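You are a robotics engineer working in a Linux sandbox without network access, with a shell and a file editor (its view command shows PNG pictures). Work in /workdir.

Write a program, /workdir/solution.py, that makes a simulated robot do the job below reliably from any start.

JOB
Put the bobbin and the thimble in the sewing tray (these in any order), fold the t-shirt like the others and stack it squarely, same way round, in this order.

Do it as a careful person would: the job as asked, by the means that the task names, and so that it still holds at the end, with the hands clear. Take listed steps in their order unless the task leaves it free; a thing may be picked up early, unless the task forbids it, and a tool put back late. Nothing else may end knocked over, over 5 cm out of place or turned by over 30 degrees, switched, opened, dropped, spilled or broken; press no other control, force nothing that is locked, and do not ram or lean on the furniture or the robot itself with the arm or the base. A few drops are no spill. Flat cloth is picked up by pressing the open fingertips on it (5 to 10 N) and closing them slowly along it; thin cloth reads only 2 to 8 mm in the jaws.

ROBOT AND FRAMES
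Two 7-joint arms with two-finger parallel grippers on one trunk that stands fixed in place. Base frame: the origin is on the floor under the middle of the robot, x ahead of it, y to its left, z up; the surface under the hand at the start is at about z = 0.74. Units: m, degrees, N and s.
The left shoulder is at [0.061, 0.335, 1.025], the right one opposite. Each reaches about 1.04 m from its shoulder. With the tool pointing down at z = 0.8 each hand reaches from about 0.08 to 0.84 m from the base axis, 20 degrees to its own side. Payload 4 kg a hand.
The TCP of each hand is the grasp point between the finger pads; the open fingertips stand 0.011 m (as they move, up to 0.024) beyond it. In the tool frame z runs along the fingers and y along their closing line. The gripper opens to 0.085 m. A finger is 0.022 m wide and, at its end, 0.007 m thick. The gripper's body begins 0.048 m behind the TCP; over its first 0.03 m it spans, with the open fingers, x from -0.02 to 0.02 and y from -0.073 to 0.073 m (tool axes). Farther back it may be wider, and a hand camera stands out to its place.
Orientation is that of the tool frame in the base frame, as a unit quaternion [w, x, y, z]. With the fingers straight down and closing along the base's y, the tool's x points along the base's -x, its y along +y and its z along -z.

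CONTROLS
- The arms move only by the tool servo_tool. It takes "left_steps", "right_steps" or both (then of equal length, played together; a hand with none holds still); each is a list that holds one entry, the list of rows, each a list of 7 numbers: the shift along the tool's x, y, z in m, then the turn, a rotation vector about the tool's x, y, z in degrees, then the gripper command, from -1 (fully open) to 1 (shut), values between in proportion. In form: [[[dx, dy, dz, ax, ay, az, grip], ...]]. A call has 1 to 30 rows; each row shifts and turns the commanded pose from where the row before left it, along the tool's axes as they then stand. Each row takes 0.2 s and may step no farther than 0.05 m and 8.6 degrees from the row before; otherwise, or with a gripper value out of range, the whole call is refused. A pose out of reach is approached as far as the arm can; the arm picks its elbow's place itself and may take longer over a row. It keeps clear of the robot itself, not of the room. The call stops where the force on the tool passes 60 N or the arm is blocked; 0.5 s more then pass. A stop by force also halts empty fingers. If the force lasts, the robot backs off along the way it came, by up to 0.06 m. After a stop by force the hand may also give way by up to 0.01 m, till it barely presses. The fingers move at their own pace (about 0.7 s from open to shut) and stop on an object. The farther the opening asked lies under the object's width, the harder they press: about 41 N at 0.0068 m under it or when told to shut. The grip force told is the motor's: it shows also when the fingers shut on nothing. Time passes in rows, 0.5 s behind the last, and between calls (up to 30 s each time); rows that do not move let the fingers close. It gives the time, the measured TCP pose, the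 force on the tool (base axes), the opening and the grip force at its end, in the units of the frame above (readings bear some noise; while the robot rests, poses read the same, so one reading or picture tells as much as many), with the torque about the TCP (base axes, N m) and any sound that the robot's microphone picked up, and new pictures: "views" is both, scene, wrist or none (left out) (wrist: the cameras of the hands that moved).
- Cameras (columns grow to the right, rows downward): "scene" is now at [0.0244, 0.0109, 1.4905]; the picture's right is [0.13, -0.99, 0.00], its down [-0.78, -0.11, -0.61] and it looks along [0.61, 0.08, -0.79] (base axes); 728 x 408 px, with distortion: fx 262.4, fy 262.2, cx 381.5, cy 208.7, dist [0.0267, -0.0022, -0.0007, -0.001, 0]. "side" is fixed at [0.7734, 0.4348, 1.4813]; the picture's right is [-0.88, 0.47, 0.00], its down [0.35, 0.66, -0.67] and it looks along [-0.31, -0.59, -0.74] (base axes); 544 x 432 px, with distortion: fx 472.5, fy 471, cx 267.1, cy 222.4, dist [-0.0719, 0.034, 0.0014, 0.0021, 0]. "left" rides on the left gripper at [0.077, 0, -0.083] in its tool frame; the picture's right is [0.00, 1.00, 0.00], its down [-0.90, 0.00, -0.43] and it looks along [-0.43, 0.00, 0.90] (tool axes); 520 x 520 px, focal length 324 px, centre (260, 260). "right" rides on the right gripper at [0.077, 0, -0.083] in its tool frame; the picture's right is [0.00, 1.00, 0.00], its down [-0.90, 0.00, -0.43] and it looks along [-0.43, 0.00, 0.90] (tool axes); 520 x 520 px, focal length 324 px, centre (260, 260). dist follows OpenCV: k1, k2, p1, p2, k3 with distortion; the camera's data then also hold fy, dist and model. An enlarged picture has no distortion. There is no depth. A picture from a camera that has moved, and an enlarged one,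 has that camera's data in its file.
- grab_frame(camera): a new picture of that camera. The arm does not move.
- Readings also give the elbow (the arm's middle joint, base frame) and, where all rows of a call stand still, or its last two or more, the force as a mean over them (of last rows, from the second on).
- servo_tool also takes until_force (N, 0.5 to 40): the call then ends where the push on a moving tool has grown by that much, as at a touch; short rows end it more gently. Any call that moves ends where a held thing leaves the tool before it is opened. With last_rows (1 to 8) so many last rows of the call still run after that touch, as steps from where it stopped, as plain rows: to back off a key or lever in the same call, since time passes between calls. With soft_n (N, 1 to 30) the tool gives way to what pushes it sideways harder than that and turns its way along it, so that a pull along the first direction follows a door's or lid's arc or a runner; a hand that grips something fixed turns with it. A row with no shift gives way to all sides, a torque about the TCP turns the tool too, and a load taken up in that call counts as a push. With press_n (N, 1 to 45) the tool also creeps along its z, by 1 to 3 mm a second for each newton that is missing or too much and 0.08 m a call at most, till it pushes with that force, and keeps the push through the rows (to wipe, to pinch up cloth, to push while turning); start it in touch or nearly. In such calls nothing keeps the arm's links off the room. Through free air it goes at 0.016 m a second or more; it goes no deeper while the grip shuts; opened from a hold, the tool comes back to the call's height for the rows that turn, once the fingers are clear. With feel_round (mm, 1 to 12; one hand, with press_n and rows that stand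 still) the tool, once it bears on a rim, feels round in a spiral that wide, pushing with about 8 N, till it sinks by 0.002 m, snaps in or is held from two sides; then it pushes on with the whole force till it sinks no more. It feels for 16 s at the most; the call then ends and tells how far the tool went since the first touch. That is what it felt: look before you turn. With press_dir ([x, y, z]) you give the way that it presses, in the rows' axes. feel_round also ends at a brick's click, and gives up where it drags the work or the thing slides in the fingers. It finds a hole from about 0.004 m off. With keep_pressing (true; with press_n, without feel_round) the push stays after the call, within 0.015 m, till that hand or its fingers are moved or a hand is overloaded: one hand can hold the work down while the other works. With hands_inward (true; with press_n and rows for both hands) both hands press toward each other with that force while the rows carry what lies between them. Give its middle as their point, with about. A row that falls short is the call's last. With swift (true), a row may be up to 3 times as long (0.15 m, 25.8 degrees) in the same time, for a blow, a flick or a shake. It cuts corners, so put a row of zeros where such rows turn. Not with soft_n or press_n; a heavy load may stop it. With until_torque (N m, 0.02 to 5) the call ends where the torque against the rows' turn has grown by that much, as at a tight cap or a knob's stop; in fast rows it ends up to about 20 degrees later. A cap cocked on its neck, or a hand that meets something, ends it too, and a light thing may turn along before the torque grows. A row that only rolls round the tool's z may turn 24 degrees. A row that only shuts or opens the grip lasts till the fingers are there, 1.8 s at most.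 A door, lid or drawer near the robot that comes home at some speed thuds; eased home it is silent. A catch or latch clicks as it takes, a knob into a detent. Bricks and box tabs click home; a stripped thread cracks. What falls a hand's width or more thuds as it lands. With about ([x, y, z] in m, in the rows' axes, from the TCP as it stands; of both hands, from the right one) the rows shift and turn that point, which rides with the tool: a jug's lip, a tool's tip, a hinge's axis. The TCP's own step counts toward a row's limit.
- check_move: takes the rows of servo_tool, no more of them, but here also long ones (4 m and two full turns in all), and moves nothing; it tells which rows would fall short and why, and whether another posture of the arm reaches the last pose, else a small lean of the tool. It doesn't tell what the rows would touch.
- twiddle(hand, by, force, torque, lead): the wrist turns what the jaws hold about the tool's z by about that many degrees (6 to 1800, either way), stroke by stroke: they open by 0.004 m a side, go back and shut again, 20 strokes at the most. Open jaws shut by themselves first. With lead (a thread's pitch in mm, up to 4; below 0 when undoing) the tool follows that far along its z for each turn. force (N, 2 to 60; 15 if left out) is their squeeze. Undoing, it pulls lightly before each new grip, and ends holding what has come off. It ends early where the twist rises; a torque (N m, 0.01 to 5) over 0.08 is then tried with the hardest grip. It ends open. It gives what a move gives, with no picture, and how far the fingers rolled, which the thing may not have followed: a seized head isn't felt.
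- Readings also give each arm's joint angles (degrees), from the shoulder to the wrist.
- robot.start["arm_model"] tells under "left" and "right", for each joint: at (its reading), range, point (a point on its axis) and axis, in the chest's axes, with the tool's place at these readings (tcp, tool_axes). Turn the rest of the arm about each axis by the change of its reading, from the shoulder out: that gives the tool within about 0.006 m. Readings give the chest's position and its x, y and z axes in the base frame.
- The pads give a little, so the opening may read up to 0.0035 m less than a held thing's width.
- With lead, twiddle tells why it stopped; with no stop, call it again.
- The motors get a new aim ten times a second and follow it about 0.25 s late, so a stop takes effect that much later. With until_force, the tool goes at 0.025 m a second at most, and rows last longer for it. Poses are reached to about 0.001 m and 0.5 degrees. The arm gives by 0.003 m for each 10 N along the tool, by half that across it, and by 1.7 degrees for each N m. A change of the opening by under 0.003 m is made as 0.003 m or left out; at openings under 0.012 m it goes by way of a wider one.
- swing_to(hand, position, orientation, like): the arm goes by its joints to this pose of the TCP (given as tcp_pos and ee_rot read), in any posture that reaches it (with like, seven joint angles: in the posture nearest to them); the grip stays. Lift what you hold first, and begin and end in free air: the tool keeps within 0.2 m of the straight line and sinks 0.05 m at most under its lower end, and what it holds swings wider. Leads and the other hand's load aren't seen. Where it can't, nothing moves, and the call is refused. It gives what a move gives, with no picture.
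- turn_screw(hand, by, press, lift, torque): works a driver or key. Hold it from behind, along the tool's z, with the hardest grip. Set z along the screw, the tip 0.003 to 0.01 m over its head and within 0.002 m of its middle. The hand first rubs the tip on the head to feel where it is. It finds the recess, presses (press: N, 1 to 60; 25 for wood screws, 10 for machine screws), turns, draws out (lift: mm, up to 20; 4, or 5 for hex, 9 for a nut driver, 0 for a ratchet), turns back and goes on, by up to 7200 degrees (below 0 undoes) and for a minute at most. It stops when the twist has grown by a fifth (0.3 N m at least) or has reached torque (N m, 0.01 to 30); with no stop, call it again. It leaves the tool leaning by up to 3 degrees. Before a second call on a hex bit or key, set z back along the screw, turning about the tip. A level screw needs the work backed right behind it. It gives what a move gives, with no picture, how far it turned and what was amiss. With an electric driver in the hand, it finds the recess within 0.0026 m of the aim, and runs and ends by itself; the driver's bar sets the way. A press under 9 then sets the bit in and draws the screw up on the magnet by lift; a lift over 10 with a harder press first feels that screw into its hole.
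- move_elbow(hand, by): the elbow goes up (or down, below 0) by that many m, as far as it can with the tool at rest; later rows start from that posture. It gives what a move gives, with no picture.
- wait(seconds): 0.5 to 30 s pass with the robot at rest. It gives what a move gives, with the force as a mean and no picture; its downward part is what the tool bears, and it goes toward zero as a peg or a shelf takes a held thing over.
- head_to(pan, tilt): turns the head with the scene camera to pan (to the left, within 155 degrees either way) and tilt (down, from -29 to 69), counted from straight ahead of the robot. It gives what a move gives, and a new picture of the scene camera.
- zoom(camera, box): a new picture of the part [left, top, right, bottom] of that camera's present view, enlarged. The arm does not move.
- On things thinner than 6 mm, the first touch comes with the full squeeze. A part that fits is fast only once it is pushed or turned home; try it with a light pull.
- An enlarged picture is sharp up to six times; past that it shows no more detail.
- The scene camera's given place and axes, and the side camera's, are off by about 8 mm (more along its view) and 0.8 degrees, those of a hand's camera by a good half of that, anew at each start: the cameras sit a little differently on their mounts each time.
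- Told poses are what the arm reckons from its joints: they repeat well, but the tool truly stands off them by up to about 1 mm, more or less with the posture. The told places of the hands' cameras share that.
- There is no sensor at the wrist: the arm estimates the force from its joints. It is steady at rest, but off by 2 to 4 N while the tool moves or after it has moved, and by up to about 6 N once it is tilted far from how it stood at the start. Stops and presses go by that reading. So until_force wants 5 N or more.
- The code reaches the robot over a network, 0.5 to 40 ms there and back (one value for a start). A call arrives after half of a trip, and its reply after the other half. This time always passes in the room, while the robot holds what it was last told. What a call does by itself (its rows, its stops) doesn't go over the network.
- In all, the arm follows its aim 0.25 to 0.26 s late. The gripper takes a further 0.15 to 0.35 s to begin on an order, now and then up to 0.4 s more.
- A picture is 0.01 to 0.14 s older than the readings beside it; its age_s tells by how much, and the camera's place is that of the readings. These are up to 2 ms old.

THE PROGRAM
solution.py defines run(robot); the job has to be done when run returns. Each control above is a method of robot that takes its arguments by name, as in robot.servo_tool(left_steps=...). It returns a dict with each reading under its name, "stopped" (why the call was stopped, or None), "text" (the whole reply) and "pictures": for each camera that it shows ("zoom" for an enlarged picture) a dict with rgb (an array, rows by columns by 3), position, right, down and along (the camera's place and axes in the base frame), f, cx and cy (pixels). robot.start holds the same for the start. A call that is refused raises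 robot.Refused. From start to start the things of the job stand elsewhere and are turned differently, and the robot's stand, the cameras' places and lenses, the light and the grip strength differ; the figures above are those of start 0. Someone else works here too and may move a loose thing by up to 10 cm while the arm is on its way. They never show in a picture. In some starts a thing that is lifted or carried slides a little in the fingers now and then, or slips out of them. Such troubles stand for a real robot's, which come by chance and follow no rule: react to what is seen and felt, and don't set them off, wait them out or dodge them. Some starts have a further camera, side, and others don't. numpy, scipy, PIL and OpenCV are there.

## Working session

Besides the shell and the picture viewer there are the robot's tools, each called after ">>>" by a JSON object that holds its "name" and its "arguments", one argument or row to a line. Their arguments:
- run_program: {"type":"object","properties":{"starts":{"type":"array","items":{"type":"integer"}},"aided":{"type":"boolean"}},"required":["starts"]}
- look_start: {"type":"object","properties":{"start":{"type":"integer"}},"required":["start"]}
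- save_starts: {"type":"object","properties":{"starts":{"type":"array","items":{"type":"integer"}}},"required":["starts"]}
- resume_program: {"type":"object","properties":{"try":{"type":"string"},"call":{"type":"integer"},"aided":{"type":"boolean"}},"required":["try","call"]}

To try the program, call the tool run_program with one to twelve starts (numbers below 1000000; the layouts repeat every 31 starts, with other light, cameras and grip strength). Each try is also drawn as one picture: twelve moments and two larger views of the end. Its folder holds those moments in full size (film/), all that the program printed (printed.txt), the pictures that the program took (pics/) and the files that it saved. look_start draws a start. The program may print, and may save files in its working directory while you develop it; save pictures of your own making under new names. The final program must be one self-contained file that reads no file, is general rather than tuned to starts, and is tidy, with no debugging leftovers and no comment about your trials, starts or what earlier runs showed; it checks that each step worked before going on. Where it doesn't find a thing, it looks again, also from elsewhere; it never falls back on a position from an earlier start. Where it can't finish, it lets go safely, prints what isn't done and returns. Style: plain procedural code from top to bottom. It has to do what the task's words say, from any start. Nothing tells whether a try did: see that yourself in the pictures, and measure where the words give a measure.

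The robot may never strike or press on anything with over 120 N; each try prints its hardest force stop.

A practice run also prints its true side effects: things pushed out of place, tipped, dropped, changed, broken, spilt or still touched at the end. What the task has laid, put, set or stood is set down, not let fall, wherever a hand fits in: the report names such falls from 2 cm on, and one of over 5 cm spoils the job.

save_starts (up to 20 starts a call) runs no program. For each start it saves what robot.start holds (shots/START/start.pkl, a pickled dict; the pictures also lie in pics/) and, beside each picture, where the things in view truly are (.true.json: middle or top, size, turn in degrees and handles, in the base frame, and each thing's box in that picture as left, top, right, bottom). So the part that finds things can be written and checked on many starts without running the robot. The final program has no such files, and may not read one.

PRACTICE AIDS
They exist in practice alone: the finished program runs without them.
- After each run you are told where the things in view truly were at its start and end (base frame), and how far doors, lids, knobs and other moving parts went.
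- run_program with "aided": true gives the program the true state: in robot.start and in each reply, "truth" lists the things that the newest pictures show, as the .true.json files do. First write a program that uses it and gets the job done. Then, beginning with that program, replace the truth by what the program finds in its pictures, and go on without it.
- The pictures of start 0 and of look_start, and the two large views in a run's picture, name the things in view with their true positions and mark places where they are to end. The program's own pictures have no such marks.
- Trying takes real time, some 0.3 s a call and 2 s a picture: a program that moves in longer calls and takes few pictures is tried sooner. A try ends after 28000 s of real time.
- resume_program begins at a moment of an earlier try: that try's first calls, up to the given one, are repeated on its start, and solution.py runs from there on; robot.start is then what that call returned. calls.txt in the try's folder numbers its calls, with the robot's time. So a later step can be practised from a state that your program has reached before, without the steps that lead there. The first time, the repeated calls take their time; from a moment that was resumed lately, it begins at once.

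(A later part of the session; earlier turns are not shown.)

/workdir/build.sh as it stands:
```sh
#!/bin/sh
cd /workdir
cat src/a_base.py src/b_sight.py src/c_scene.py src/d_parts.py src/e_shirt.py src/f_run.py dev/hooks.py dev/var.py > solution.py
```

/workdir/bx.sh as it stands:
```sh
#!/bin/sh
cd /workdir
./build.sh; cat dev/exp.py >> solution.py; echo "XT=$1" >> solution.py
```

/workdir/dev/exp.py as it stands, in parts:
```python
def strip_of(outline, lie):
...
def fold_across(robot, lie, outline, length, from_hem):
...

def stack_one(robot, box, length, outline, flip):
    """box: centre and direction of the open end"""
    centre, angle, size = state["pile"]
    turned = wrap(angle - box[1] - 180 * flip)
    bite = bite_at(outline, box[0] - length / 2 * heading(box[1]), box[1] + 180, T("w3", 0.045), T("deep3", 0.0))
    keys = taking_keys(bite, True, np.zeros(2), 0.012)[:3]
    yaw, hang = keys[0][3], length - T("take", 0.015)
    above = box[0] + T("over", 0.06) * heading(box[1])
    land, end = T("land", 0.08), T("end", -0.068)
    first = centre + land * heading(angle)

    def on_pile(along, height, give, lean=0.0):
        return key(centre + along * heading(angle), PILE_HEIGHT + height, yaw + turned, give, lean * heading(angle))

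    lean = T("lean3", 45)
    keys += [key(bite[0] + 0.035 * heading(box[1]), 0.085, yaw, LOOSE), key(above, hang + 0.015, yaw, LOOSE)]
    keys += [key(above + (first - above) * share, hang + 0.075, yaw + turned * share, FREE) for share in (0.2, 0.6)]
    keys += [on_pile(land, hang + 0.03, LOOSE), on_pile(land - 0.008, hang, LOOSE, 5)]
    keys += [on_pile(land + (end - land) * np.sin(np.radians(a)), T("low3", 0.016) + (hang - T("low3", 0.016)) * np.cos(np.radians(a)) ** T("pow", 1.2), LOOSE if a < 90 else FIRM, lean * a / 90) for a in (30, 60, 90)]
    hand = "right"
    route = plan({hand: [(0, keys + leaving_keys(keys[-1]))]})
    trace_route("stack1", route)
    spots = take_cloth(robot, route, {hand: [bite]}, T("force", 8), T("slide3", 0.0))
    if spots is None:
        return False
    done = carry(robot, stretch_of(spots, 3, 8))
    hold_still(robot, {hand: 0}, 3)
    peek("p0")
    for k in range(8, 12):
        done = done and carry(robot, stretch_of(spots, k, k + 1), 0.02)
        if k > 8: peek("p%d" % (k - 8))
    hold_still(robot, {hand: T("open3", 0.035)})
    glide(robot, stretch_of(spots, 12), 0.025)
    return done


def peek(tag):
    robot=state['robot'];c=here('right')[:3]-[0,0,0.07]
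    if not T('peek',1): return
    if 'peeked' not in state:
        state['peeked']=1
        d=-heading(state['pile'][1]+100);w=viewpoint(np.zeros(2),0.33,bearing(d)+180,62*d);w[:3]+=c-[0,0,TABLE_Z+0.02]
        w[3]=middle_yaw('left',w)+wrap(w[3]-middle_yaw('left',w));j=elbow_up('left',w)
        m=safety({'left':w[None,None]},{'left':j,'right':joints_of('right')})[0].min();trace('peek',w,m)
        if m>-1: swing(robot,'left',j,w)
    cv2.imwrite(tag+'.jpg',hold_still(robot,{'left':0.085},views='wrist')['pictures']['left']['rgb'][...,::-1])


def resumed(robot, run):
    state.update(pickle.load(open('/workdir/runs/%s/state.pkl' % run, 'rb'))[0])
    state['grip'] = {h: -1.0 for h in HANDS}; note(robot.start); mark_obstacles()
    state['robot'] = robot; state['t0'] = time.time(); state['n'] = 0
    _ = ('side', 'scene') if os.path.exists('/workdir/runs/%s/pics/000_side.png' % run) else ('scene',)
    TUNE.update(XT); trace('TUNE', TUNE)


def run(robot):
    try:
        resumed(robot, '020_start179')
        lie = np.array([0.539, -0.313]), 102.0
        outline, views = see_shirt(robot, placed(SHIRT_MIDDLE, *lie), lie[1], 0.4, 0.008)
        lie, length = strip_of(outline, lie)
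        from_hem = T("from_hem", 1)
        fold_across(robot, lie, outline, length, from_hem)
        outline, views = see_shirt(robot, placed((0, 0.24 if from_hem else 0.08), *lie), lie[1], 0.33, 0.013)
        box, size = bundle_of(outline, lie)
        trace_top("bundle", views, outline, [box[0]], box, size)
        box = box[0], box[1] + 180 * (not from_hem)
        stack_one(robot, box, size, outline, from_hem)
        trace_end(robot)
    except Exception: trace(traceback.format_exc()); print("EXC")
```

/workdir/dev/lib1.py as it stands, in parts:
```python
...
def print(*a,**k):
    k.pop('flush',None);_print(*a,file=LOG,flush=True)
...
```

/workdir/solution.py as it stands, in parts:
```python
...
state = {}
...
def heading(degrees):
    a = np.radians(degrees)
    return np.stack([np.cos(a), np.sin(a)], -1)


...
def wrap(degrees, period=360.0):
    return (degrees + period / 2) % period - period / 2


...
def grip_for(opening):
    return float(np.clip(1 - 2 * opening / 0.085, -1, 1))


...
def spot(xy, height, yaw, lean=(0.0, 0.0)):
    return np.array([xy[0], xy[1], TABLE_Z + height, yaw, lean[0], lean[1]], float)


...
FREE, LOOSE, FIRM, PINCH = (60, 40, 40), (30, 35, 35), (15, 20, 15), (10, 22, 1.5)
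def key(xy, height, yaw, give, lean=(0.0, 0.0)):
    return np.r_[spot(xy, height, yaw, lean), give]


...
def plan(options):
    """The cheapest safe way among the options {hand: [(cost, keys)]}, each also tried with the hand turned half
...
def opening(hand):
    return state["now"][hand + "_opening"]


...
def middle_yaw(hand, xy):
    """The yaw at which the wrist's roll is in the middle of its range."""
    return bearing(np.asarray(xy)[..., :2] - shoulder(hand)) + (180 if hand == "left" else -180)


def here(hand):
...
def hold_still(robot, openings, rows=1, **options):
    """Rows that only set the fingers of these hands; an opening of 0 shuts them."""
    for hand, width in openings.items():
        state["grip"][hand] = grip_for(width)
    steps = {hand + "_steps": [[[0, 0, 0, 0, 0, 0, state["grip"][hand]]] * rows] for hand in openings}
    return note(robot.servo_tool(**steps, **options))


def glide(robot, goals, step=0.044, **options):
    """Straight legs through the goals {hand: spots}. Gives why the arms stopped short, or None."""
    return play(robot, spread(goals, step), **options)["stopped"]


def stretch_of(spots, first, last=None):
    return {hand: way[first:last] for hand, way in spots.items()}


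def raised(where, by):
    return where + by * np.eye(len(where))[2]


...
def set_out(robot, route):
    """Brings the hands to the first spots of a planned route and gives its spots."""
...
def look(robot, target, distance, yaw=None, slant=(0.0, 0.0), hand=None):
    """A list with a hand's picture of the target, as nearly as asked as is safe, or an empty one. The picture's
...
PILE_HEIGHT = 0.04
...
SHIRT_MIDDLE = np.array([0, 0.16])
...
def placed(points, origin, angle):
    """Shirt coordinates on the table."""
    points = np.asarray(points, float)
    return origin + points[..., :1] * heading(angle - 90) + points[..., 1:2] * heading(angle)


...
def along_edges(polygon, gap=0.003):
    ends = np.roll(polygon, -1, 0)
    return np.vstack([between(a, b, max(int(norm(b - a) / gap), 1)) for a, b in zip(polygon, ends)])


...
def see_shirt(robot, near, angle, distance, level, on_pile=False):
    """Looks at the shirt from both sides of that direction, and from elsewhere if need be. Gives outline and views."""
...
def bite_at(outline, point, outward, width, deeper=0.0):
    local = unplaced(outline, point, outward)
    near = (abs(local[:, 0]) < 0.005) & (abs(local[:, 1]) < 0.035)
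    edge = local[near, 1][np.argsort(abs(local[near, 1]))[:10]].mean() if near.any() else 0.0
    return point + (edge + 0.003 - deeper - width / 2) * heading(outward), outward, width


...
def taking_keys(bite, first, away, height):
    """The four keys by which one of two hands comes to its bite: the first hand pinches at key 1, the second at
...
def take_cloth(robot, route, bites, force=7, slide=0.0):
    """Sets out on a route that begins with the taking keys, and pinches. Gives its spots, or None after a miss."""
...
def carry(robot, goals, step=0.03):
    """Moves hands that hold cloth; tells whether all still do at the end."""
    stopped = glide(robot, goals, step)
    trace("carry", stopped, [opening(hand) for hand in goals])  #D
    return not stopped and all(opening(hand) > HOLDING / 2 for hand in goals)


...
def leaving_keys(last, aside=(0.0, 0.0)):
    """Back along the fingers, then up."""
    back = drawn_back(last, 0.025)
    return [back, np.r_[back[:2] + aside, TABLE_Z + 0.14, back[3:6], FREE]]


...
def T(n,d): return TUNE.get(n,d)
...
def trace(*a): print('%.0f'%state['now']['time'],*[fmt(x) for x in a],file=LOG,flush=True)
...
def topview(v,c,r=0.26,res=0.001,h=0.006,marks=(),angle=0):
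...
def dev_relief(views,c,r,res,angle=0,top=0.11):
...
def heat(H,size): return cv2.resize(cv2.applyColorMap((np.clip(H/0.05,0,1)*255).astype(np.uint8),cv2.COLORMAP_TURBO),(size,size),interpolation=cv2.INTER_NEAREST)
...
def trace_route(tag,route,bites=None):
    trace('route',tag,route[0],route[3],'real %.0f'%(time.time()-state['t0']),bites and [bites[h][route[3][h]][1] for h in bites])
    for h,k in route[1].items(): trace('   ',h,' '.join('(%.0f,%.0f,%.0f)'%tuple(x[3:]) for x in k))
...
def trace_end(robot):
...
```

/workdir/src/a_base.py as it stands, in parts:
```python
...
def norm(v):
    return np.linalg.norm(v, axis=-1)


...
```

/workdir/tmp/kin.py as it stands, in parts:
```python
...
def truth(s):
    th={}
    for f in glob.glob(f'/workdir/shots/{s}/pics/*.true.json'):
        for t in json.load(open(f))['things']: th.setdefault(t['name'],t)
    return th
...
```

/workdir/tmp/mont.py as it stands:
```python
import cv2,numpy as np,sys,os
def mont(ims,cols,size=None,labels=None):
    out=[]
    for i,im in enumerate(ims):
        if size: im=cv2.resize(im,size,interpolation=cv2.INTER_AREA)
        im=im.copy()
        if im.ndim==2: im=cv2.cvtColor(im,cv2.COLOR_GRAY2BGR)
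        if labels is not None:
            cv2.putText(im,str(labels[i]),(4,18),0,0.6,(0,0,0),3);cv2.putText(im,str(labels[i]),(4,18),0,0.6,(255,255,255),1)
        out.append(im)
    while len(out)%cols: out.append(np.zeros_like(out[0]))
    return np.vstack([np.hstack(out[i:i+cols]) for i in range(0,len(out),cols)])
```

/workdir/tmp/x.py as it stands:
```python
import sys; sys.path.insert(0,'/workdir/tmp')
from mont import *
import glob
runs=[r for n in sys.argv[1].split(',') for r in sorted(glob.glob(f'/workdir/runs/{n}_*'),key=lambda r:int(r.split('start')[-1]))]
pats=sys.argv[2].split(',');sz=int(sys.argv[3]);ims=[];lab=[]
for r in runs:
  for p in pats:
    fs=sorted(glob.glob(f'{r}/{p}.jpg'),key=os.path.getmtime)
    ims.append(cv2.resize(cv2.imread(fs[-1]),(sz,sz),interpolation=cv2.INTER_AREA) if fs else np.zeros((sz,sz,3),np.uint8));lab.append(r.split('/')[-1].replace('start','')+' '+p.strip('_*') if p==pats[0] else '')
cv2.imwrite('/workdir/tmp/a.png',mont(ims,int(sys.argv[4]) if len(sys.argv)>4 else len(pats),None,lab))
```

View /workdir/tmp/a.png

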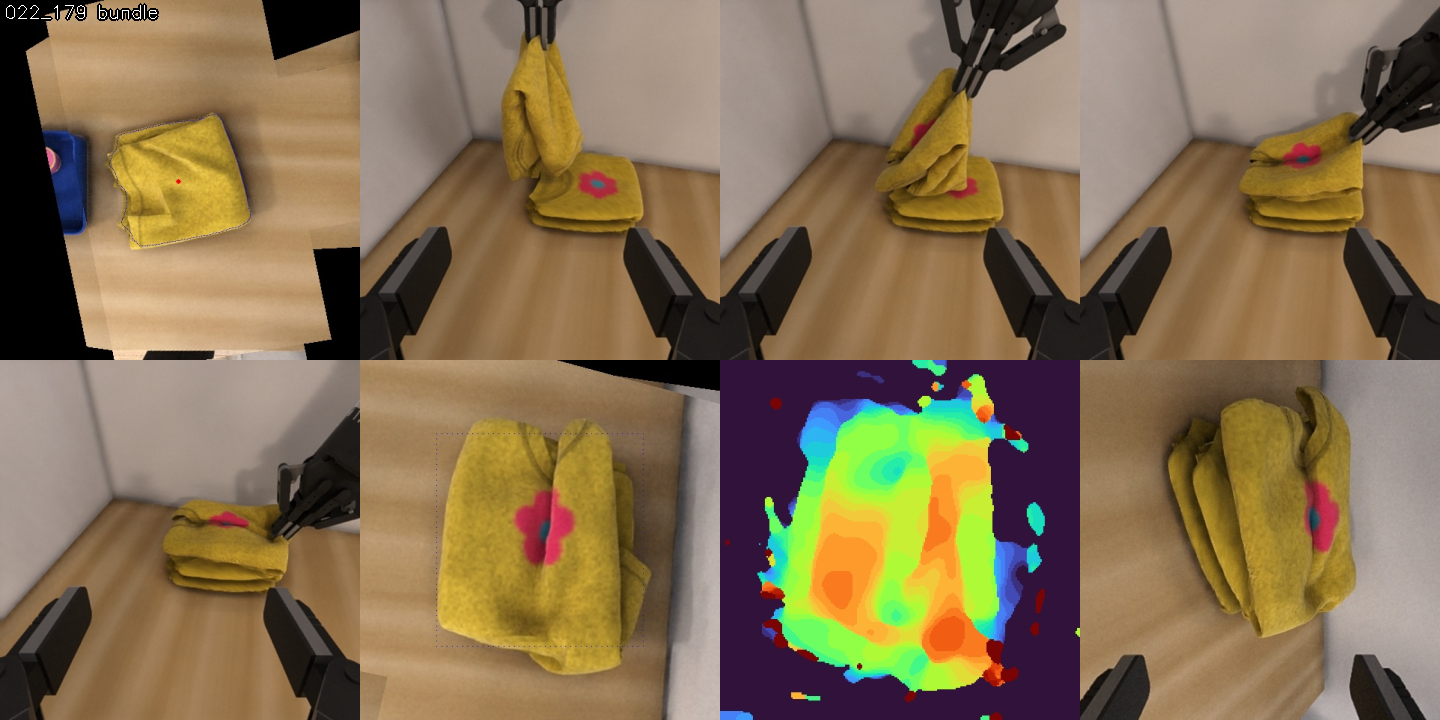

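```bash
cd /workdir && cat tmp/dry.py | cut -c1-240; sed -n 1,25p tmp/kin.py | cut -c1-200
```

```text
import sys,os,pickle,copy,json,glob
os.environ['DRY']='1'
exec(compile(open('/workdir/solution.py').read(),'/workdir/solution.py','exec'))
sys.path.insert(0,'/workdir/tmp')
import kin
OVER=eval(os.environ.get('TUNE','{}'))
def variant(v,k): return OVER
W={}
class Fake:
    class Refused(Exception): pass
    def __init__(s,n):
        s.start=kin.load(n);s.start.setdefault('stopped',None);s.r={k:v for k,v in s.start.items()}
    def set(s,h,q):
        _,_,p,R=chain(h,q);x,y,z,w=Rotation.from_matrix(R).as_quat()
        s.r=dict(s.r);s.r[h+'_joint angles']=q.round(1).tolist();s.r[h+'_tcp_pos']=p;s.r[h+'_ee_rot']=[w,x,y,z]
        lo,hi=state['model'][h]['range'].T
        if (q<lo).any() or (q>hi).any(): print('   LIMIT',h,q.round())
        g=arms_gap(*[np.array(s.r[k+'_joint angles']) for k in HANDS]).min()
        if g<-0.004: print('   ARMSGAP %.3f'%g)
    def swing_to(s,hand,position,orientation,like): s.set(hand,np.array(like));s.r['time']+=2;return s.r
    def grab_frame(s,camera): return s.r
    def servo_tool(s,**k):
        for h in HANDS:
            if h+'_steps' not in k: continue
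            p,R=pose(h);P=[];A=[]
            for row in k[h+'_steps'][0]:
                row=np.array(row)
                if norm(row[:3])>0.05 or norm(row[3:6])>8.6: raise s.Refused(str(row))
                p=p+R@row[:3];R=R@turn(np.radians(row[3:6]));P.append(p);A.append(R)
            q=follow(h,joints_of(h),np.array(P+P[-1:])[None],np.array(A+A[-1:])[None])[0,-1]
            if norm(chain(h,q)[2]-p)>0.004: print('   SHORT',h,norm(chain(h,q)[2]-p))
            W[h]=q;s.r[h+'_opening']=max(W.get('hold',0.011),(1-row[6])*0.0425)
        for h in HANDS:
            if h+'_steps' in k: s.r[h+'_joint angles']=W[h].tolist()
        for h in HANDS:
            if h+'_steps' in k: s.set(h,W[h])
        s.r['time']+=0.5+0.2*len(P);s.r['stopped']=None
        return s.r
real={k:globals()[k] for k in('view_of','find_table','find_pile','find_tray','pick_and_place','lay_flat','fold_side','look')}
def view_of(reply,camera): return {'camera':camera}
def calibrate(v): pass
def find_work(v): return (W['pile'][0]+W['heap'][0])/2
def find_table(v):
    a,f,wy=W['table'];state['table']=(a,f);state['walls']=[(-heading(a),-(f+0.65)),(heading(a+90),wy)]
def find_tray(v,n,w): return W['tray']
def find_pile(v,n,w): return W['pile']
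def map_clutter(v):
    a,f,wy=W['table'];g=grid_round(state['middle'],0.8,0.01);h=np.zeros(g.shape[:2]);L=lambda x,y:(f+x)*heading(a)+(wy+y)*heading(a+90)
    h[box_gap(g,(L(0.21,0.78),a,(0.224,0.085)))<0.008]=0.08;h[box_gap(g,(L(0.53,0.95),a,(0.22,0.45)))<0.008]=0.16
    state['heights']=g,h;mark_obstacles()
def find_part(v,name,near,within): return W[name]
def awkwardness(v,p,r): return {y:0 for y in range(0,180,15)}
def pick_and_place(robot,name,place,slot,views):
    W['hold']=2*PARTS[name][2];r=real['pick_and_place'](robot,name,place,slot,views);W[name]=r;W['hold']=0.011;return r
def look(robot,target,*a,**k):
    r=real['look'](robot,target,*a,**k)
    if not r: print('   NOLOOK',target,a,k)
    return r
HEAP=np.array([(0.465,-0.233),(0.505,-0.272),(0.623,-0.224),(0.645,-0.17),(0.62,-0.10),(0.57,-0.08),(0.511,-0.072),(0.493,-0.205)])
def ccw(p):
    p=along_edges(np.array(p),0.001);return ndimage.gaussian_filter1d(p if cv2.contourArea(p.astype(np.float32),oriented=True)>0 else p[::-1],1.2,axis=0,mode='wrap')
def shirt_outline(v,near,level,on_pile=False): return ccw(W['shape'])
def seen_closer(v,o,c): return o,c
def lay_flat(robot,corners,lie):
    r=real['lay_flat'](robot,corners,lie)
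    if r: W['lie']=lie;W['poly']=SHIRT.copy();W['shape']=placed(SHIRT,*lie)
    return r
def fold_side(robot,lie,outline,side,*a,**k):
    r=real['fold_side'](robot,lie,outline,side,*a,**k);p=W['poly'];p[:,0]=side*np.minimum(side*p[:,0],0.08);W['shape']=placed(p,*W['lie']);return r
def trace_end(r): trace('END real %.0f'%(time.time()-state['t0']))
def trace_top(*a): pass
def trace_survey(*a): pass
def world(n):
    t=kin.truth(n);W.clear();h=t['baby t-shirt'];oc=np.array(h['own_corners'])[:,:2]
    if 'upright holder' in t and n!=14: ho=t['upright holder'];W['table']=(0.0,ho['centre'][0]-0.21,ho['centre'][1]-0.79)
    else:
        state.clear();begin(Fake(n));vs=[real['view_of'](kin.load(n),c) for c in('scene','left','right')];state['middle']=np.array(h['centre'][:2]);real['find_table'](vs)
        W['table']=(*state['table'],state['walls'][1][1]);print('table',W['table'])
    a=W['table'][0];p=t.get('folded baby t-shirt')
    if p: W['pile']=(np.array(p['centre'][:2]),a+wrap(p['yaw']+90-a,180),np.array([0.178,0.163]))
    else: W['pile']=(np.array(h['centre'][:2])+placed((0.25,0.05),0,a),a,np.array([0.178,0.163]))
    tr=t['sewing tray'];W['tray']=(np.array(tr['centre'][:2]),tr['yaw'],np.array([0.13,0.1]))
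    for k in PARTS: W[k]=np.array(t[k]['centre'][:2]) if k in t else W['tray'][0]+placed((0.15,-0.1),0,a)
    W['heap']=(np.array(h['centre'][:2]),);rot=bearing(oc[2]-oc[1])-bearing(np.array([0.055,0.158]))
    W['shape']=placed(HEAP-(0.555,-0.17),W['heap'][0],rot+90)
for n in sys.argv[1:]:
    print('=====',n);world(int(n));state.clear();run(Fake(int(n)))
import pickle,numpy as np,cv2,json,glob
from scipy.spatial.transform import Rotation as Rot
def load(s): return pickle.load(open(f'/workdir/shots/{s}/start.pkl','rb'))
def truth(s):
    th={}
    for f in glob.glob(f'/workdir/shots/{s}/pics/*.true.json'):
        for t in json.load(open(f))['things']: th.setdefault(t['name'],t)
    return th
def fk(m,q,chest=np.array([0,0,1.0245])):
    R=np.eye(3);t=np.zeros(3);pts=[];axs=[]
    for p,a,d in zip(np.array(m['point']),np.array(m['axis']),np.radians(np.array(q)-m['at'])):
        pts.append(R@p+t+chest);axs.append(R@a)
        Q=Rot.from_rotvec(a/np.linalg.norm(a)*d).as_matrix()
        t=R@(p-Q@p)+t;R=R@Q
    return np.array(pts),np.array(axs),R@np.array(m['tcp'])+t+chest,R@np.array(m['tool_axes']).T
def proj(c,P):
    d=np.atleast_2d(P)-c['position'];z=d@c['along'];x=d@c['right']/z;y=d@c['down']/z
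    if 'dist' in c:
        k1,k2,p1,p2,k3=c['dist'];r2=x*x+y*y;k=1+k1*r2+k2*r2*r2+k3*r2**3
        x,y=x*k+2*p1*x*y+p2*(r2+2*x*x),y*k+p1*(r2+2*y*y)+2*p2*x*y
    return np.c_[c['cx']+c['f']*x,c['cy']+c.get('fy',c['f'])*y]
def ortho(c,x0,x1,y0,y1,res,z=0.74):
    xs=np.arange(x1,x0,-res);ys=np.arange(y1,y0,-res)
    X,Y=np.meshgrid(xs,ys,indexing='ij')
    u=proj(c,np.c_[X.ravel(),Y.ravel(),np.full(X.size,z)]).astype(np.float32)
```

```bash
cd /workdir && python3 - <<'E'
import sys;sys.path.insert(0,'tmp')
import kin,numpy as np
out=[]
for n in range(31):
    t=kin.truth(n);p=t.get('folded baby t-shirt')
    if not p: print(n,'no pile');continue
    a=(p['yaw']+90+90)%180-90;u=np.array([np.cos(np.radians(a)),np.sin(np.radians(a))]);v=np.array([-u[1],u[0]]);c=np.array(p['centre'][:2])
    L=np.array([0.061,0.335]);R=np.array([0.061,-0.335]);h=np.array(t['baby t-shirt']['centre'][:2]);ho=t.get('upright holder')
    out.append((np.linalg.norm(c+0.07*u+0.05*v-L),n,c,a,np.linalg.norm(c-0.07*u+0.05*v-L),np.linalg.norm(c+0.07*u-0.05*v-R),h,ho and np.round([ho['centre'][0]-0.21,ho['centre'][1]-0.79],2)))
for o in sorted(out,key=lambda o:o[0]): print('%2d far %.2f near %.2f R %.2f pile'%(o[1],o[0],o[4],o[5]),o[2].round(2),'%4.0f'%o[3],'heap',o[6].round(2),o[7])
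E
```

```text
0 no pile
14 no pile
15 no pile
26 far 0.75 near 0.76 R 0.53 pile [ 0.5  -0.34]   39 heap [ 0.61 -0.06] [ 0.3 -0.5]
 1 far 0.78 near 0.76 R 0.53 pile [ 0.51 -0.35]   24 heap [ 0.58 -0.05] [ 0.3 -0.5]
13 far 0.79 near 0.76 R 0.50 pile [ 0.48 -0.37]   17 heap [ 0.52 -0.14] [ 0.2 -0.5]
20 far 0.79 near 0.76 R 0.48 pile [ 0.45 -0.39]   15 heap [ 0.54 -0.13] [ 0.25 -0.55]
 3 far 0.81 near 0.73 R 0.50 pile [ 0.49 -0.35]   -3 heap [ 0.49 -0.17] [ 0.2 -0.5]
 2 far 0.81 near 0.74 R 0.51 pile [ 0.5  -0.36]    4 heap [ 0.55 -0.13] [ 0.2 -0.5]
25 far 0.82 near 0.79 R 0.60 pile [ 0.58 -0.34]   24 heap [ 0.7  -0.13] [ 0.4 -0.5]
19 far 0.86 near 0.79 R 0.49 pile [ 0.45 -0.44]   -2 heap [ 0.56 -0.18] [ 0.25 -0.55]
29 far 0.86 near 0.75 R 0.60 pile [ 0.6  -0.31]   -8 heap [ 0.54 -0.13] [ 0.3 -0.5]
17 far 0.86 near 0.83 R 0.68 pile [ 0.65 -0.33]   28 heap [ 0.56 -0.14] [ 0.3 -0.5]
 7 far 0.87 near 0.82 R 0.58 pile [ 0.56 -0.4 ]   15 heap [ 0.59 -0.14] [ 0.35 -0.55]
22 far 0.89 near 0.87 R 0.60 pile [ 0.56 -0.45]   28 heap [ 0.74 -0.25] [ 0.4 -0.6]
11 far 0.89 near 0.76 R 0.56 pile [ 0.57 -0.33]  -27 heap [ 0.54 -0.11] [ 0.3 -0.5]
18 far 0.89 near 0.79 R 0.56 pile [ 0.54 -0.39]  -10 heap [ 0.61 -0.16] [ 0.3  -0.55]
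21 far 0.89 near 0.77 R 0.53 pile [ 0.53 -0.38]  -26 heap [ 0.57 -0.2 ] [ 0.25 -0.55]
 5 far 0.89 near 0.81 R 0.62 pile [ 0.6  -0.38]    3 heap [ 0.57 -0.18] [ 0.25 -0.55]
16 far 0.92 near 0.91 R 0.59 pile [ 0.54 -0.5 ]   26 heap [ 0.68 -0.28] [ 0.35 -0.65]
 9 far 0.92 near 0.84 R 0.64 pile [ 0.62 -0.4 ]    2 heap [ 0.69 -0.08] [ 0.35 -0.5 ]
27 far 0.93 near 0.82 R 0.65 pile [ 0.65 -0.34]  -13 heap [ 0.72 -0.15] [ 0.4 -0.5]
30 far 0.94 near 0.86 R 0.72 pile [ 0.7  -0.35]   11 heap [ 0.63 -0.16] [ 0.4 -0.5]
24 far 0.94 near 0.86 R 0.65 pile [ 0.62 -0.42]    5 heap [ 0.56 -0.17] [ 0.25 -0.55]
 4 far 0.94 near 0.82 R 0.61 pile [ 0.61 -0.39]  -22 heap [ 0.7  -0.17] [ 0.4  -0.55]
12 far 0.98 near 0.86 R 0.64 pile [ 0.63 -0.42]  -17 heap [ 0.65 -0.22] [ 0.4 -0.6]
23 far 1.00 near 0.87 R 0.66 pile [ 0.67 -0.4 ]  -31 heap [ 0.73 -0.21] [ 0.4  -0.55]
28 far 1.01 near 0.89 R 0.62 pile [ 0.59 -0.49]  -21 heap [ 0.58 -0.23] [ 0.25 -0.65]
 8 far 1.02 near 0.93 R 0.73 pile [ 0.7  -0.45]   -2 heap [ 0.75 -0.22] [ 0.45 -0.6 ]
10 far 1.06 near 1.06 R 0.73 pile [ 0.65 -0.6 ]   34 heap [ 0.6  -0.39] [ 0.35 -0.75]
 6 far 1.06 near 0.99 R 0.81 pile [ 0.78 -0.46]   14 heap [ 0.72 -0.25] [ 0.4 -0.6]
```

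```bash
cd /workdir && grep " 35[0-9]\.\| 36[0-3]\." runs/021_start179/calls.txt | cut -c1-80; python3 - <<'E'
s=open('dev/exp.py').read()
a=s.index('def stack_one');b=s.index('def peek')
s=s[:a]+'''def stack_one(robot, box, length, outline, flip):
    """box: centre and direction of the open end"""
    centre, angle, size = state["pile"]
    skew = T("skew", 0)
    down, axis = heading(box[1] + skew), heading(angle - skew)
    turned = wrap(angle - skew - box[1] - skew - 180)
    reach = min(length / 2 / np.cos(np.radians(skew)), 0.075 / max(abs(np.sin(np.radians(skew))), 1e-6))
    bite = bite_at(outline, box[0] - reach * down, box[1] + skew + 180, T("w3", 0.045), T("deep3", 0.0))
    keys = taking_keys(bite, True, np.zeros(2), 0.012)[:3]
    yaw, hang = keys[0][3], 2 * reach - T("take", 0.015)
    scoop = T("scoop", 0)
    if scoop:
        edge = bite[0] - (bite[2] / 2 - 0.003) * down
        a = np.radians(scoop); w = T("w3", 0.045)
        mid = lambda along, up=0.0: key(edge + (along + (w / 2 + 0.005) * np.cos(a)) * down, up + 0.001 + (w / 2 + 0.007) * np.sin(a) - 0.002, yaw, (3, 3, 2), scoop * down)
        keys = [mid(-0.03, 0.07), mid(-0.012, 0.006), mid(T("under", 0.03))]
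    above = box[0] + (reach - 0.025) * down
    land, end = reach + T("land", -0.009), -reach + T("end", 0.021)
    first = centre + land * axis

    def on_pile(along, height, give, lean=0.0):
        return key(centre + along * axis, PILE_HEIGHT + height, yaw + turned, give, lean * axis)

    lean = T("lean3", 45)
    keys += [key(bite[0] + 0.035 * down, 0.085, yaw, LOOSE, scoop * 0.5 * down), key(above, hang + 0.015, yaw, LOOSE)]
    keys += [key(above + (first - above) * share, hang + 0.075, yaw + turned * share, FREE) for share in (0.2, 0.6)]
    keys += [on_pile(land, hang + 0.03, LOOSE), on_pile(land - 0.008, hang, LOOSE, 5)]
    keys += [on_pile(land + (end - land) * np.sin(np.radians(a)), T("low3", 0.016) + (hang - T("low3", 0.016)) * np.cos(np.radians(a)) ** T("pow", 1.2), LOOSE if a < 90 else FIRM, lean * a / 90) for a in (30, 60, 90)]
    hand = "right"
    route = plan({hand: [(0, keys + leaving_keys(keys[-1]))]})
    trace_route("stack1", route)
    if scoop:
        spots = set_out(robot, (0,) + route[1:]); state["grip"][hand] = grip_for(w)
        glide(robot, stretch_of(spots, 1, 2), 0.02)
        glide(robot, {hand: [raised(here(hand), -0.012)]}, 0.002, until_force=5)
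        trace("touch", here(hand), spots[hand][2])
        glide(robot, {hand: [np.r_[spots[hand][2][:2], here(hand)[2] + 0.001, spots[hand][2][3:]]]}, T("fast", 0.01))
        cv2.imwrite("p4.jpg", hold_still(robot, {hand: 0}, views="wrist")["pictures"][hand]["rgb"][..., ::-1]); trace("scooped", opening(hand))
    else:
        spots = take_cloth(robot, (0,) + route[1:], {hand: [bite]}, T("force", 8), T("slide3", 0.0))
    if spots is None:
        return False
    done = carry(robot, stretch_of(spots, 3, 8))
    hold_still(robot, {hand: 0}, 3)
    peek("p0")
    for k in range(8, 12):
        done = done and carry(robot, stretch_of(spots, k, k + 1), 0.02)
        if k > 8: peek("p%d" % (k - 8))
    hold_still(robot, {hand: T("open3", 0.035)})
    glide(robot, stretch_of(spots, 12), 0.025)
    return done


'''+s[b:]
s=s.replace("d=-heading(state['pile'][1]+100)","d=-heading(state['pile'][1]+125)")
s=s.replace('''        outline, views = see_shirt(robot, placed(SHIRT_MIDDLE, *lie), lie[1], 0.4, 0.008)
        lie, length = strip_of(outline, lie)
        from_hem = T("from_hem", 1)
        fold_across(robot, lie, outline, length, from_hem)
''','''        from_hem = T("from_hem", 1)
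        if robot.start['time'] < 310:
            outline, views = see_shirt(robot, placed(SHIRT_MIDDLE, *lie), lie[1], 0.4, 0.008)
            lie, length = strip_of(outline, lie)
            fold_across(robot, lie, outline, length, from_hem)
''')
s=s.replace("        trace_end(robot)\n","        trace_end2(robot)\n")
s=s.replace("def resumed","""def trace_end2(robot):
    c,a,size=state['pile'];vs=[];state['eye']='right'
    for d in(a+90,a-90): vs+=look(robot,c,0.33,None,10*heading(d))
    box=along_edges(np.array([c+i*size[0]/2*heading(a)+j*size[1]/2*heading(a+90) for i,j in((1,1),(-1,1),(-1,-1),(1,-1))]),0.002)
    im=topview(vs[::-1],c,0.14,0.28/480,0.06,[(box,(255,0,0))],a);cv2.imwrite('end.jpg',im);cv2.imwrite('endH.jpg',heat(dev_relief(vs,c,0.14,0.0012,a)-0.04,len(im)))
    trace('END real %.0f'%(time.time()-state['t0']))


def resumed""")
s=s.replace("    glide(robot, stretch_of(spots, 12), 0.025)\n","    glide(robot, stretch_of(spots, 12), 0.025)\n    peek('p5')\n")
open('dev/exp.py','w').write(s)
E
./bx.sh "{'skew':-40,'w3':0.04,'lean3':30}"; python3 -m py_compile solution.py
```

```text
133 351.5 s servo_tool
134 354.4 s swing_to
135 355.1 s servo_tool
136 362.6 s swing_to
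```

>>> {"name": "resume_program", "arguments": {
  "try": "021_start179",
  "call": 135
}}

```text
start 179: the program ran to its end; ended at 412 s after 31 calls; force stops 0; side effects: none; picture: runs/023_start179/film.png
truly, at the start (base frame, m): bobbin middle [0.526, -0.02, 0.759], turned 74.0 degrees; tee tray top [0.482, 0.09, 0.744], turned 0.0 degrees; thimble middle [0.277, -0.133, 0.751], turned -174.0 degrees; baby t-shirt middle [0.555, -0.17, 0.763], its own corners (two of the hem, then the upper outer ends) [[0.618, -0.208, 0.775], [0.469, -0.237, 0.742], [0.524, -0.078, 0.741], [0.634, -0.188, 0.767]], the middle of its top edge [0.628, -0.203, 0.742], 25% lying open; sewing tray middle [0.482, 0.09, 0.754], turned 0.0 degrees; reel divider middle [0.443, 0.24, 0.771], turned 0.0 degrees; end cheek middle [0.405, 0.225, 0.771], turned 0.0 degrees; reel divider middle [0.481, 0.24, 0.771], turned 0.0 degrees; end cheek middle [0.519, 0.225, 0.771], turned 0.0 degrees; reel divider middle [0.367, 0.24, 0.771], turned 0.0 degrees; reel divider middle [0.557, 0.24, 0.771], turned 0.0 degrees; upright holder middle [0.462, 0.24, 0.747], turned 0.0 degrees; folded baby t-shirt middle [0.621, -0.421, 0.77], turned -85.0 degrees; folded baby t-shirt middle [0.631, -0.414, 0.75], turned -88.0 degrees
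truly, at the end (base frame, m): bobbin middle [0.51, 0.089, 0.763], turned 102.0 degrees; tee tray top [0.482, 0.09, 0.744], turned 0.0 degrees; thimble middle [0.456, 0.09, 0.755], turned -116.0 degrees; baby t-shirt middle [0.587, -0.428, 0.794], its own corners (two of the hem, then the upper outer ends) [[0.665, -0.386, 0.782], [0.641, -0.481, 0.781], [0.585, -0.401, 0.795], [0.605, -0.321, 0.742]], the middle of its top edge [0.666, -0.396, 0.789], 30% lying open; folded baby t-shirt middle [0.621, -0.421, 0.77], turned -85.0 degrees; folded baby t-shirt middle [0.631, -0.414, 0.75], turned -88.0 degrees; reel rod middle [0.4, 0.428, 0.764], turned -180.0 degrees; guide bar middle [0.336, 0.425, 0.764], turned -180.0 degrees; rod knob middle [0.368, 0.425, 0.759], turned -180.0 degrees; rod holder middle [0.367, 0.425, 0.752], turned -90.0 degrees; dispenser board middle [0.531, 0.425, 0.75], turned -90.0 degrees; reel divider middle [0.367, 0.24, 0.771], turned 0.0 degrees; reel divider middle [0.443, 0.24, 0.771], turned 0.0 degrees; end cheek middle [0.405, 0.225, 0.771], turned 0.0 degrees; reel divider middle [0.481, 0.24, 0.771], turned 0.0 degrees; upright holder middle [0.462, 0.24, 0.747], turned 0.0 degrees
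```

```bash
cd /workdir; ./bx.sh "{'scoop':55,'w3':0.04,'lean3':55,'take':0.025,'end':0.03}"
```

```text
(no output)
```

>>> {"name": "resume_program", "arguments": {
  "try": "021_start179",
  "call": 135
}}

```text
start 179: the program ran to its end; ended at 413 s after 32 calls; force stops 0; side effects: none; picture: runs/024_start179/film.png
truly, at the start (base frame, m): bobbin middle [0.526, -0.02, 0.759], turned 74.0 degrees; tee tray top [0.482, 0.09, 0.744], turned 0.0 degrees; thimble middle [0.277, -0.133, 0.751], turned -174.0 degrees; baby t-shirt middle [0.555, -0.17, 0.763], its own corners (two of the hem, then the upper outer ends) [[0.618, -0.208, 0.775], [0.469, -0.237, 0.742], [0.524, -0.078, 0.741], [0.634, -0.188, 0.767]], the middle of its top edge [0.628, -0.203, 0.742], 25% lying open; sewing tray middle [0.482, 0.09, 0.754], turned 0.0 degrees; reel divider middle [0.443, 0.24, 0.771], turned 0.0 degrees; end cheek middle [0.405, 0.225, 0.771], turned 0.0 degrees; reel divider middle [0.481, 0.24, 0.771], turned 0.0 degrees; end cheek middle [0.519, 0.225, 0.771], turned 0.0 degrees; reel divider middle [0.367, 0.24, 0.771], turned 0.0 degrees; reel divider middle [0.557, 0.24, 0.771], turned 0.0 degrees; upright holder middle [0.462, 0.24, 0.747], turned 0.0 degrees; folded baby t-shirt middle [0.621, -0.421, 0.77], turned -85.0 degrees; folded baby t-shirt middle [0.631, -0.414, 0.75], turned -88.0 degrees
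truly, at the end (base frame, m): bobbin middle [0.51, 0.089, 0.763], turned 102.0 degrees; tee tray top [0.482, 0.09, 0.744], turned 0.0 degrees; thimble middle [0.456, 0.09, 0.755], turned -116.0 degrees; baby t-shirt middle [0.594, -0.42, 0.801], its own corners (two of the hem, then the upper outer ends) [[0.627, -0.4, 0.782], [0.646, -0.447, 0.782], [0.602, -0.383, 0.802], [0.607, -0.448, 0.797]], the middle of its top edge [0.686, -0.411, 0.782], 24% lying open; folded baby t-shirt middle [0.621, -0.421, 0.77], turned -85.0 degrees; folded baby t-shirt middle [0.631, -0.414, 0.75], turned -88.0 degrees; reel rod middle [0.4, 0.428, 0.764], turned -180.0 degrees; guide bar middle [0.336, 0.425, 0.764], turned -180.0 degrees; rod knob middle [0.368, 0.425, 0.759], turned -180.0 degrees; rod holder middle [0.367, 0.425, 0.752], turned -90.0 degrees; dispenser board middle [0.531, 0.425, 0.75], turned -90.0 degrees; reel divider middle [0.367, 0.24, 0.771], turned 0.0 degrees; reel divider middle [0.443, 0.24, 0.771], turned 0.0 degrees; end cheek middle [0.405, 0.225, 0.771], turned 0.0 degrees; reel divider middle [0.481, 0.24, 0.771], turned 0.0 degrees; upright holder middle [0.462, 0.24, 0.747], turned 0.0 degrees
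```

```bash
cd /workdir; ./bx.sh "{'w3':0.07,'take':0.03,'end':0.035,'open3':0.05}"
```

```text
(no output)
```

>>> {"name": "resume_program", "arguments": {
  "try": "021_start179",
  "call": 135
}}

```text
start 179: the program ran to its end; ended at 408 s after 30 calls; force stops 0; side effects: none; picture: runs/025_start179/film.png
truly, at the start (base frame, m): bobbin middle [0.526, -0.02, 0.759], turned 74.0 degrees; tee tray top [0.482, 0.09, 0.744], turned 0.0 degrees; thimble middle [0.277, -0.133, 0.751], turned -174.0 degrees; baby t-shirt middle [0.555, -0.17, 0.763], its own corners (two of the hem, then the upper outer ends) [[0.618, -0.208, 0.775], [0.469, -0.237, 0.742], [0.524, -0.078, 0.741], [0.634, -0.188, 0.767]], the middle of its top edge [0.628, -0.203, 0.742], 25% lying open; sewing tray middle [0.482, 0.09, 0.754], turned 0.0 degrees; reel divider middle [0.443, 0.24, 0.771], turned 0.0 degrees; end cheek middle [0.405, 0.225, 0.771], turned 0.0 degrees; reel divider middle [0.481, 0.24, 0.771], turned 0.0 degrees; end cheek middle [0.519, 0.225, 0.771], turned 0.0 degrees; reel divider middle [0.367, 0.24, 0.771], turned 0.0 degrees; reel divider middle [0.557, 0.24, 0.771], turned 0.0 degrees; upright holder middle [0.462, 0.24, 0.747], turned 0.0 degrees; folded baby t-shirt middle [0.621, -0.421, 0.77], turned -85.0 degrees; folded baby t-shirt middle [0.631, -0.414, 0.75], turned -88.0 degrees
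truly, at the end (base frame, m): bobbin middle [0.51, 0.089, 0.763], turned 102.0 degrees; tee tray top [0.482, 0.09, 0.744], turned 0.0 degrees; thimble middle [0.456, 0.09, 0.755], turned -116.0 degrees; baby t-shirt middle [0.574, -0.421, 0.803], its own corners (two of the hem, then the upper outer ends) [[0.62, -0.393, 0.785], [0.613, -0.452, 0.782], [0.579, -0.385, 0.801], [0.566, -0.452, 0.789]], the middle of its top edge [0.663, -0.417, 0.782], 22% lying open; folded baby t-shirt middle [0.621, -0.421, 0.77], turned -85.0 degrees; folded baby t-shirt middle [0.631, -0.414, 0.75], turned -88.0 degrees; reel rod middle [0.4, 0.428, 0.764], turned -180.0 degrees; guide bar middle [0.336, 0.425, 0.764], turned -180.0 degrees; rod knob middle [0.368, 0.425, 0.759], turned -180.0 degrees; rod holder middle [0.367, 0.425, 0.752], turned -90.0 degrees; dispenser board middle [0.531, 0.425, 0.75], turned -90.0 degrees; reel divider middle [0.367, 0.24, 0.771], turned 0.0 degrees; reel divider middle [0.443, 0.24, 0.771], turned 0.0 degrees; end cheek middle [0.405, 0.225, 0.771], turned 0.0 degrees; reel divider middle [0.481, 0.24, 0.771], turned 0.0 degrees; upright holder middle [0.462, 0.24, 0.747], turned 0.0 degrees
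```

```bash
cd /workdir; grep -hv "^[0-9]*     \|carry None\|bundle" runs/02[345]*/log.txt | cut -c1-200 ; python3 tmp/x.py 023,024,025 'p0,p1,p3,p5,end,endH' 300
```

```text
355 TUNE {'skew': -40, 'w3': 0.04, 'lean3': 30}
365 route stack1 7.596 {'right': 0} real 8 None
377 pinch right [   0.445   -0.163    0.748 -207.294   -0.978    0.827] 0.0058 43.8
386 peek [  0.561  -0.183   0.976 129.     45.94  -56.732] -12.19
399 tight travel -0.02371 ((left [-20.   5.  -0. 101.   0.  73.   0.]) (right [-14.  32.  -1.  75.  -4.  70.   6.]))
412 END real 158
355 TUNE {'scoop': 55, 'w3': 0.04, 'lean3': 55, 'take': 0.025, 'end': 0.03}
365 route stack1 11.71 {'right': 0} real 12 None
373 touch [   0.504   -0.163    0.762 -167.391  -14.437   51.637] [   0.495   -0.122    0.761 -166.763  -12.596   53.534]
377 scooped 0.0061
384 peek [  0.56   -0.251   0.918 129.     45.94  -56.732] -13.05
412 END real 230
355 TUNE {'w3': 0.07, 'take': 0.03, 'end': 0.035, 'open3': 0.05}
364 route stack1 4.166 {'right': 0} real 7 None
377 pinch right [   0.499   -0.134    0.748 -166.446    0.073    0.355] 0.0083 43.9
383 peek [  0.56   -0.251   0.909 129.     45.94  -56.732] -13.33
408 END real 179
```

View /workdir/tmp/a.png

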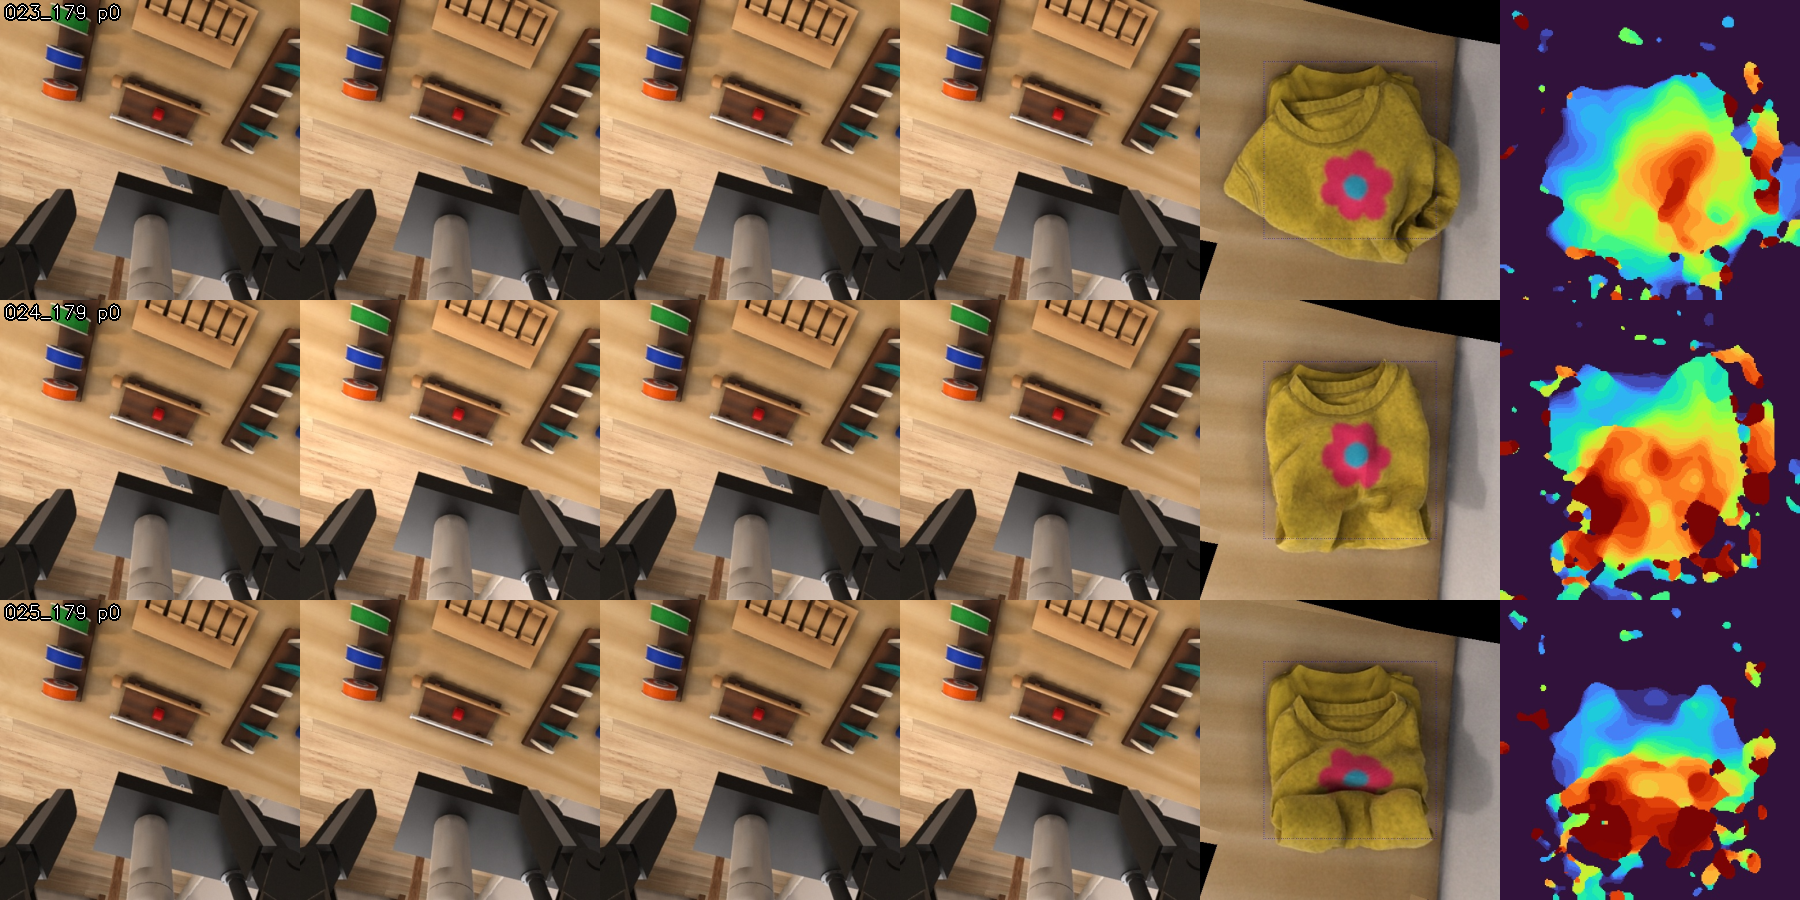

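```bash
cd /workdir && python3 - <<'E'
s=open('dev/exp.py').read()
s=s.replace("d=-heading(state['pile'][1]+125)","d=-heading(state['pile'][1]+100)")
s=s.replace("""    peek('p5')
""","""    peek('p5')
    if T('pat', 0):
        hold_still(robot, {hand: 0.05})
        y = here(hand)[3] + 90 * np.sign(middle_yaw(hand, centre) - here(hand)[3])
        for along in (-0.02, -0.045, -0.07):
            for w in (0.085, 0.03):
                p = centre + along * axis; state["grip"][hand] = grip_for(w)
                glide(robot, {hand: [spot(p, 0.11, y), spot(p, 0.075, y)]})
                glide(robot, {hand: [spot(p, 0.03, y)]}, 0.005, until_force=T('pat', 0)); trace('pat', here(hand)[2])
                hold_still(robot, {hand: w}, 4)
                glide(robot, {hand: [spot(p, 0.11, y)]})
        glide(robot, {hand: [spot(p, 0.16, y)]})
        peek('p6')
""")
open('dev/exp.py','w').write(s)
E
./bx.sh "{'scoop':55,'w3':0.04,'lean3':68,'take':0.025,'end':0.03,'open3':0.02,'pat':12}"; python3 -m py_compile solution.py
```

```text
(no output)
```

>>> {"name": "resume_program", "arguments": {
  "try": "021_start179",
  "call": 135
}}

```text
start 179: the program ran to its end; ended at 459 s after 59 calls; force stops 0; side effects: none; picture: runs/026_start179/film.png
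truly, at the start (base frame, m): bobbin middle [0.526, -0.02, 0.759], turned 74.0 degrees; tee tray top [0.482, 0.09, 0.744], turned 0.0 degrees; thimble middle [0.277, -0.133, 0.751], turned -174.0 degrees; baby t-shirt middle [0.555, -0.17, 0.763], its own corners (two of the hem, then the upper outer ends) [[0.618, -0.208, 0.775], [0.469, -0.237, 0.742], [0.524, -0.078, 0.741], [0.634, -0.188, 0.767]], the middle of its top edge [0.628, -0.203, 0.742], 25% lying open; sewing tray middle [0.482, 0.09, 0.754], turned 0.0 degrees; reel divider middle [0.443, 0.24, 0.771], turned 0.0 degrees; end cheek middle [0.405, 0.225, 0.771], turned 0.0 degrees; reel divider middle [0.481, 0.24, 0.771], turned 0.0 degrees; end cheek middle [0.519, 0.225, 0.771], turned 0.0 degrees; reel divider middle [0.367, 0.24, 0.771], turned 0.0 degrees; reel divider middle [0.557, 0.24, 0.771], turned 0.0 degrees; upright holder middle [0.462, 0.24, 0.747], turned 0.0 degrees; folded baby t-shirt middle [0.621, -0.421, 0.77], turned -85.0 degrees; folded baby t-shirt middle [0.631, -0.414, 0.75], turned -88.0 degrees
truly, at the end (base frame, m): bobbin middle [0.51, 0.089, 0.763], turned 102.0 degrees; tee tray top [0.482, 0.09, 0.744], turned 0.0 degrees; thimble middle [0.456, 0.09, 0.755], turned -116.0 degrees; baby t-shirt middle [0.58, -0.422, 0.792], its own corners (two of the hem, then the upper outer ends) [[0.634, -0.393, 0.782], [0.647, -0.444, 0.782], [0.588, -0.383, 0.798], [0.6, -0.448, 0.794]], the middle of its top edge [0.672, -0.405, 0.782], 27% lying open; folded baby t-shirt middle [0.622, -0.421, 0.77], turned -85.0 degrees; folded baby t-shirt middle [0.631, -0.414, 0.75], turned -88.0 degrees; reel rod middle [0.4, 0.428, 0.764], turned -180.0 degrees; guide bar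 middle [0.336, 0.425, 0.764], turned -180.0 degrees; rod knob middle [0.368, 0.425, 0.759], turned -180.0 degrees; rod holder middle [0.367, 0.425, 0.752], turned -90.0 degrees; dispenser board middle [0.531, 0.425, 0.75], turned -90.0 degrees; reel divider middle [0.367, 0.24, 0.771], turned 0.0 degrees; reel divider middle [0.443, 0.24, 0.771], turned 0.0 degrees; end cheek middle [0.405, 0.225, 0.771], turned 0.0 degrees; reel divider middle [0.481, 0.24, 0.771], turned 0.0 degrees; upright holder middle [0.462, 0.24, 0.747], turned 0.0 degrees
```

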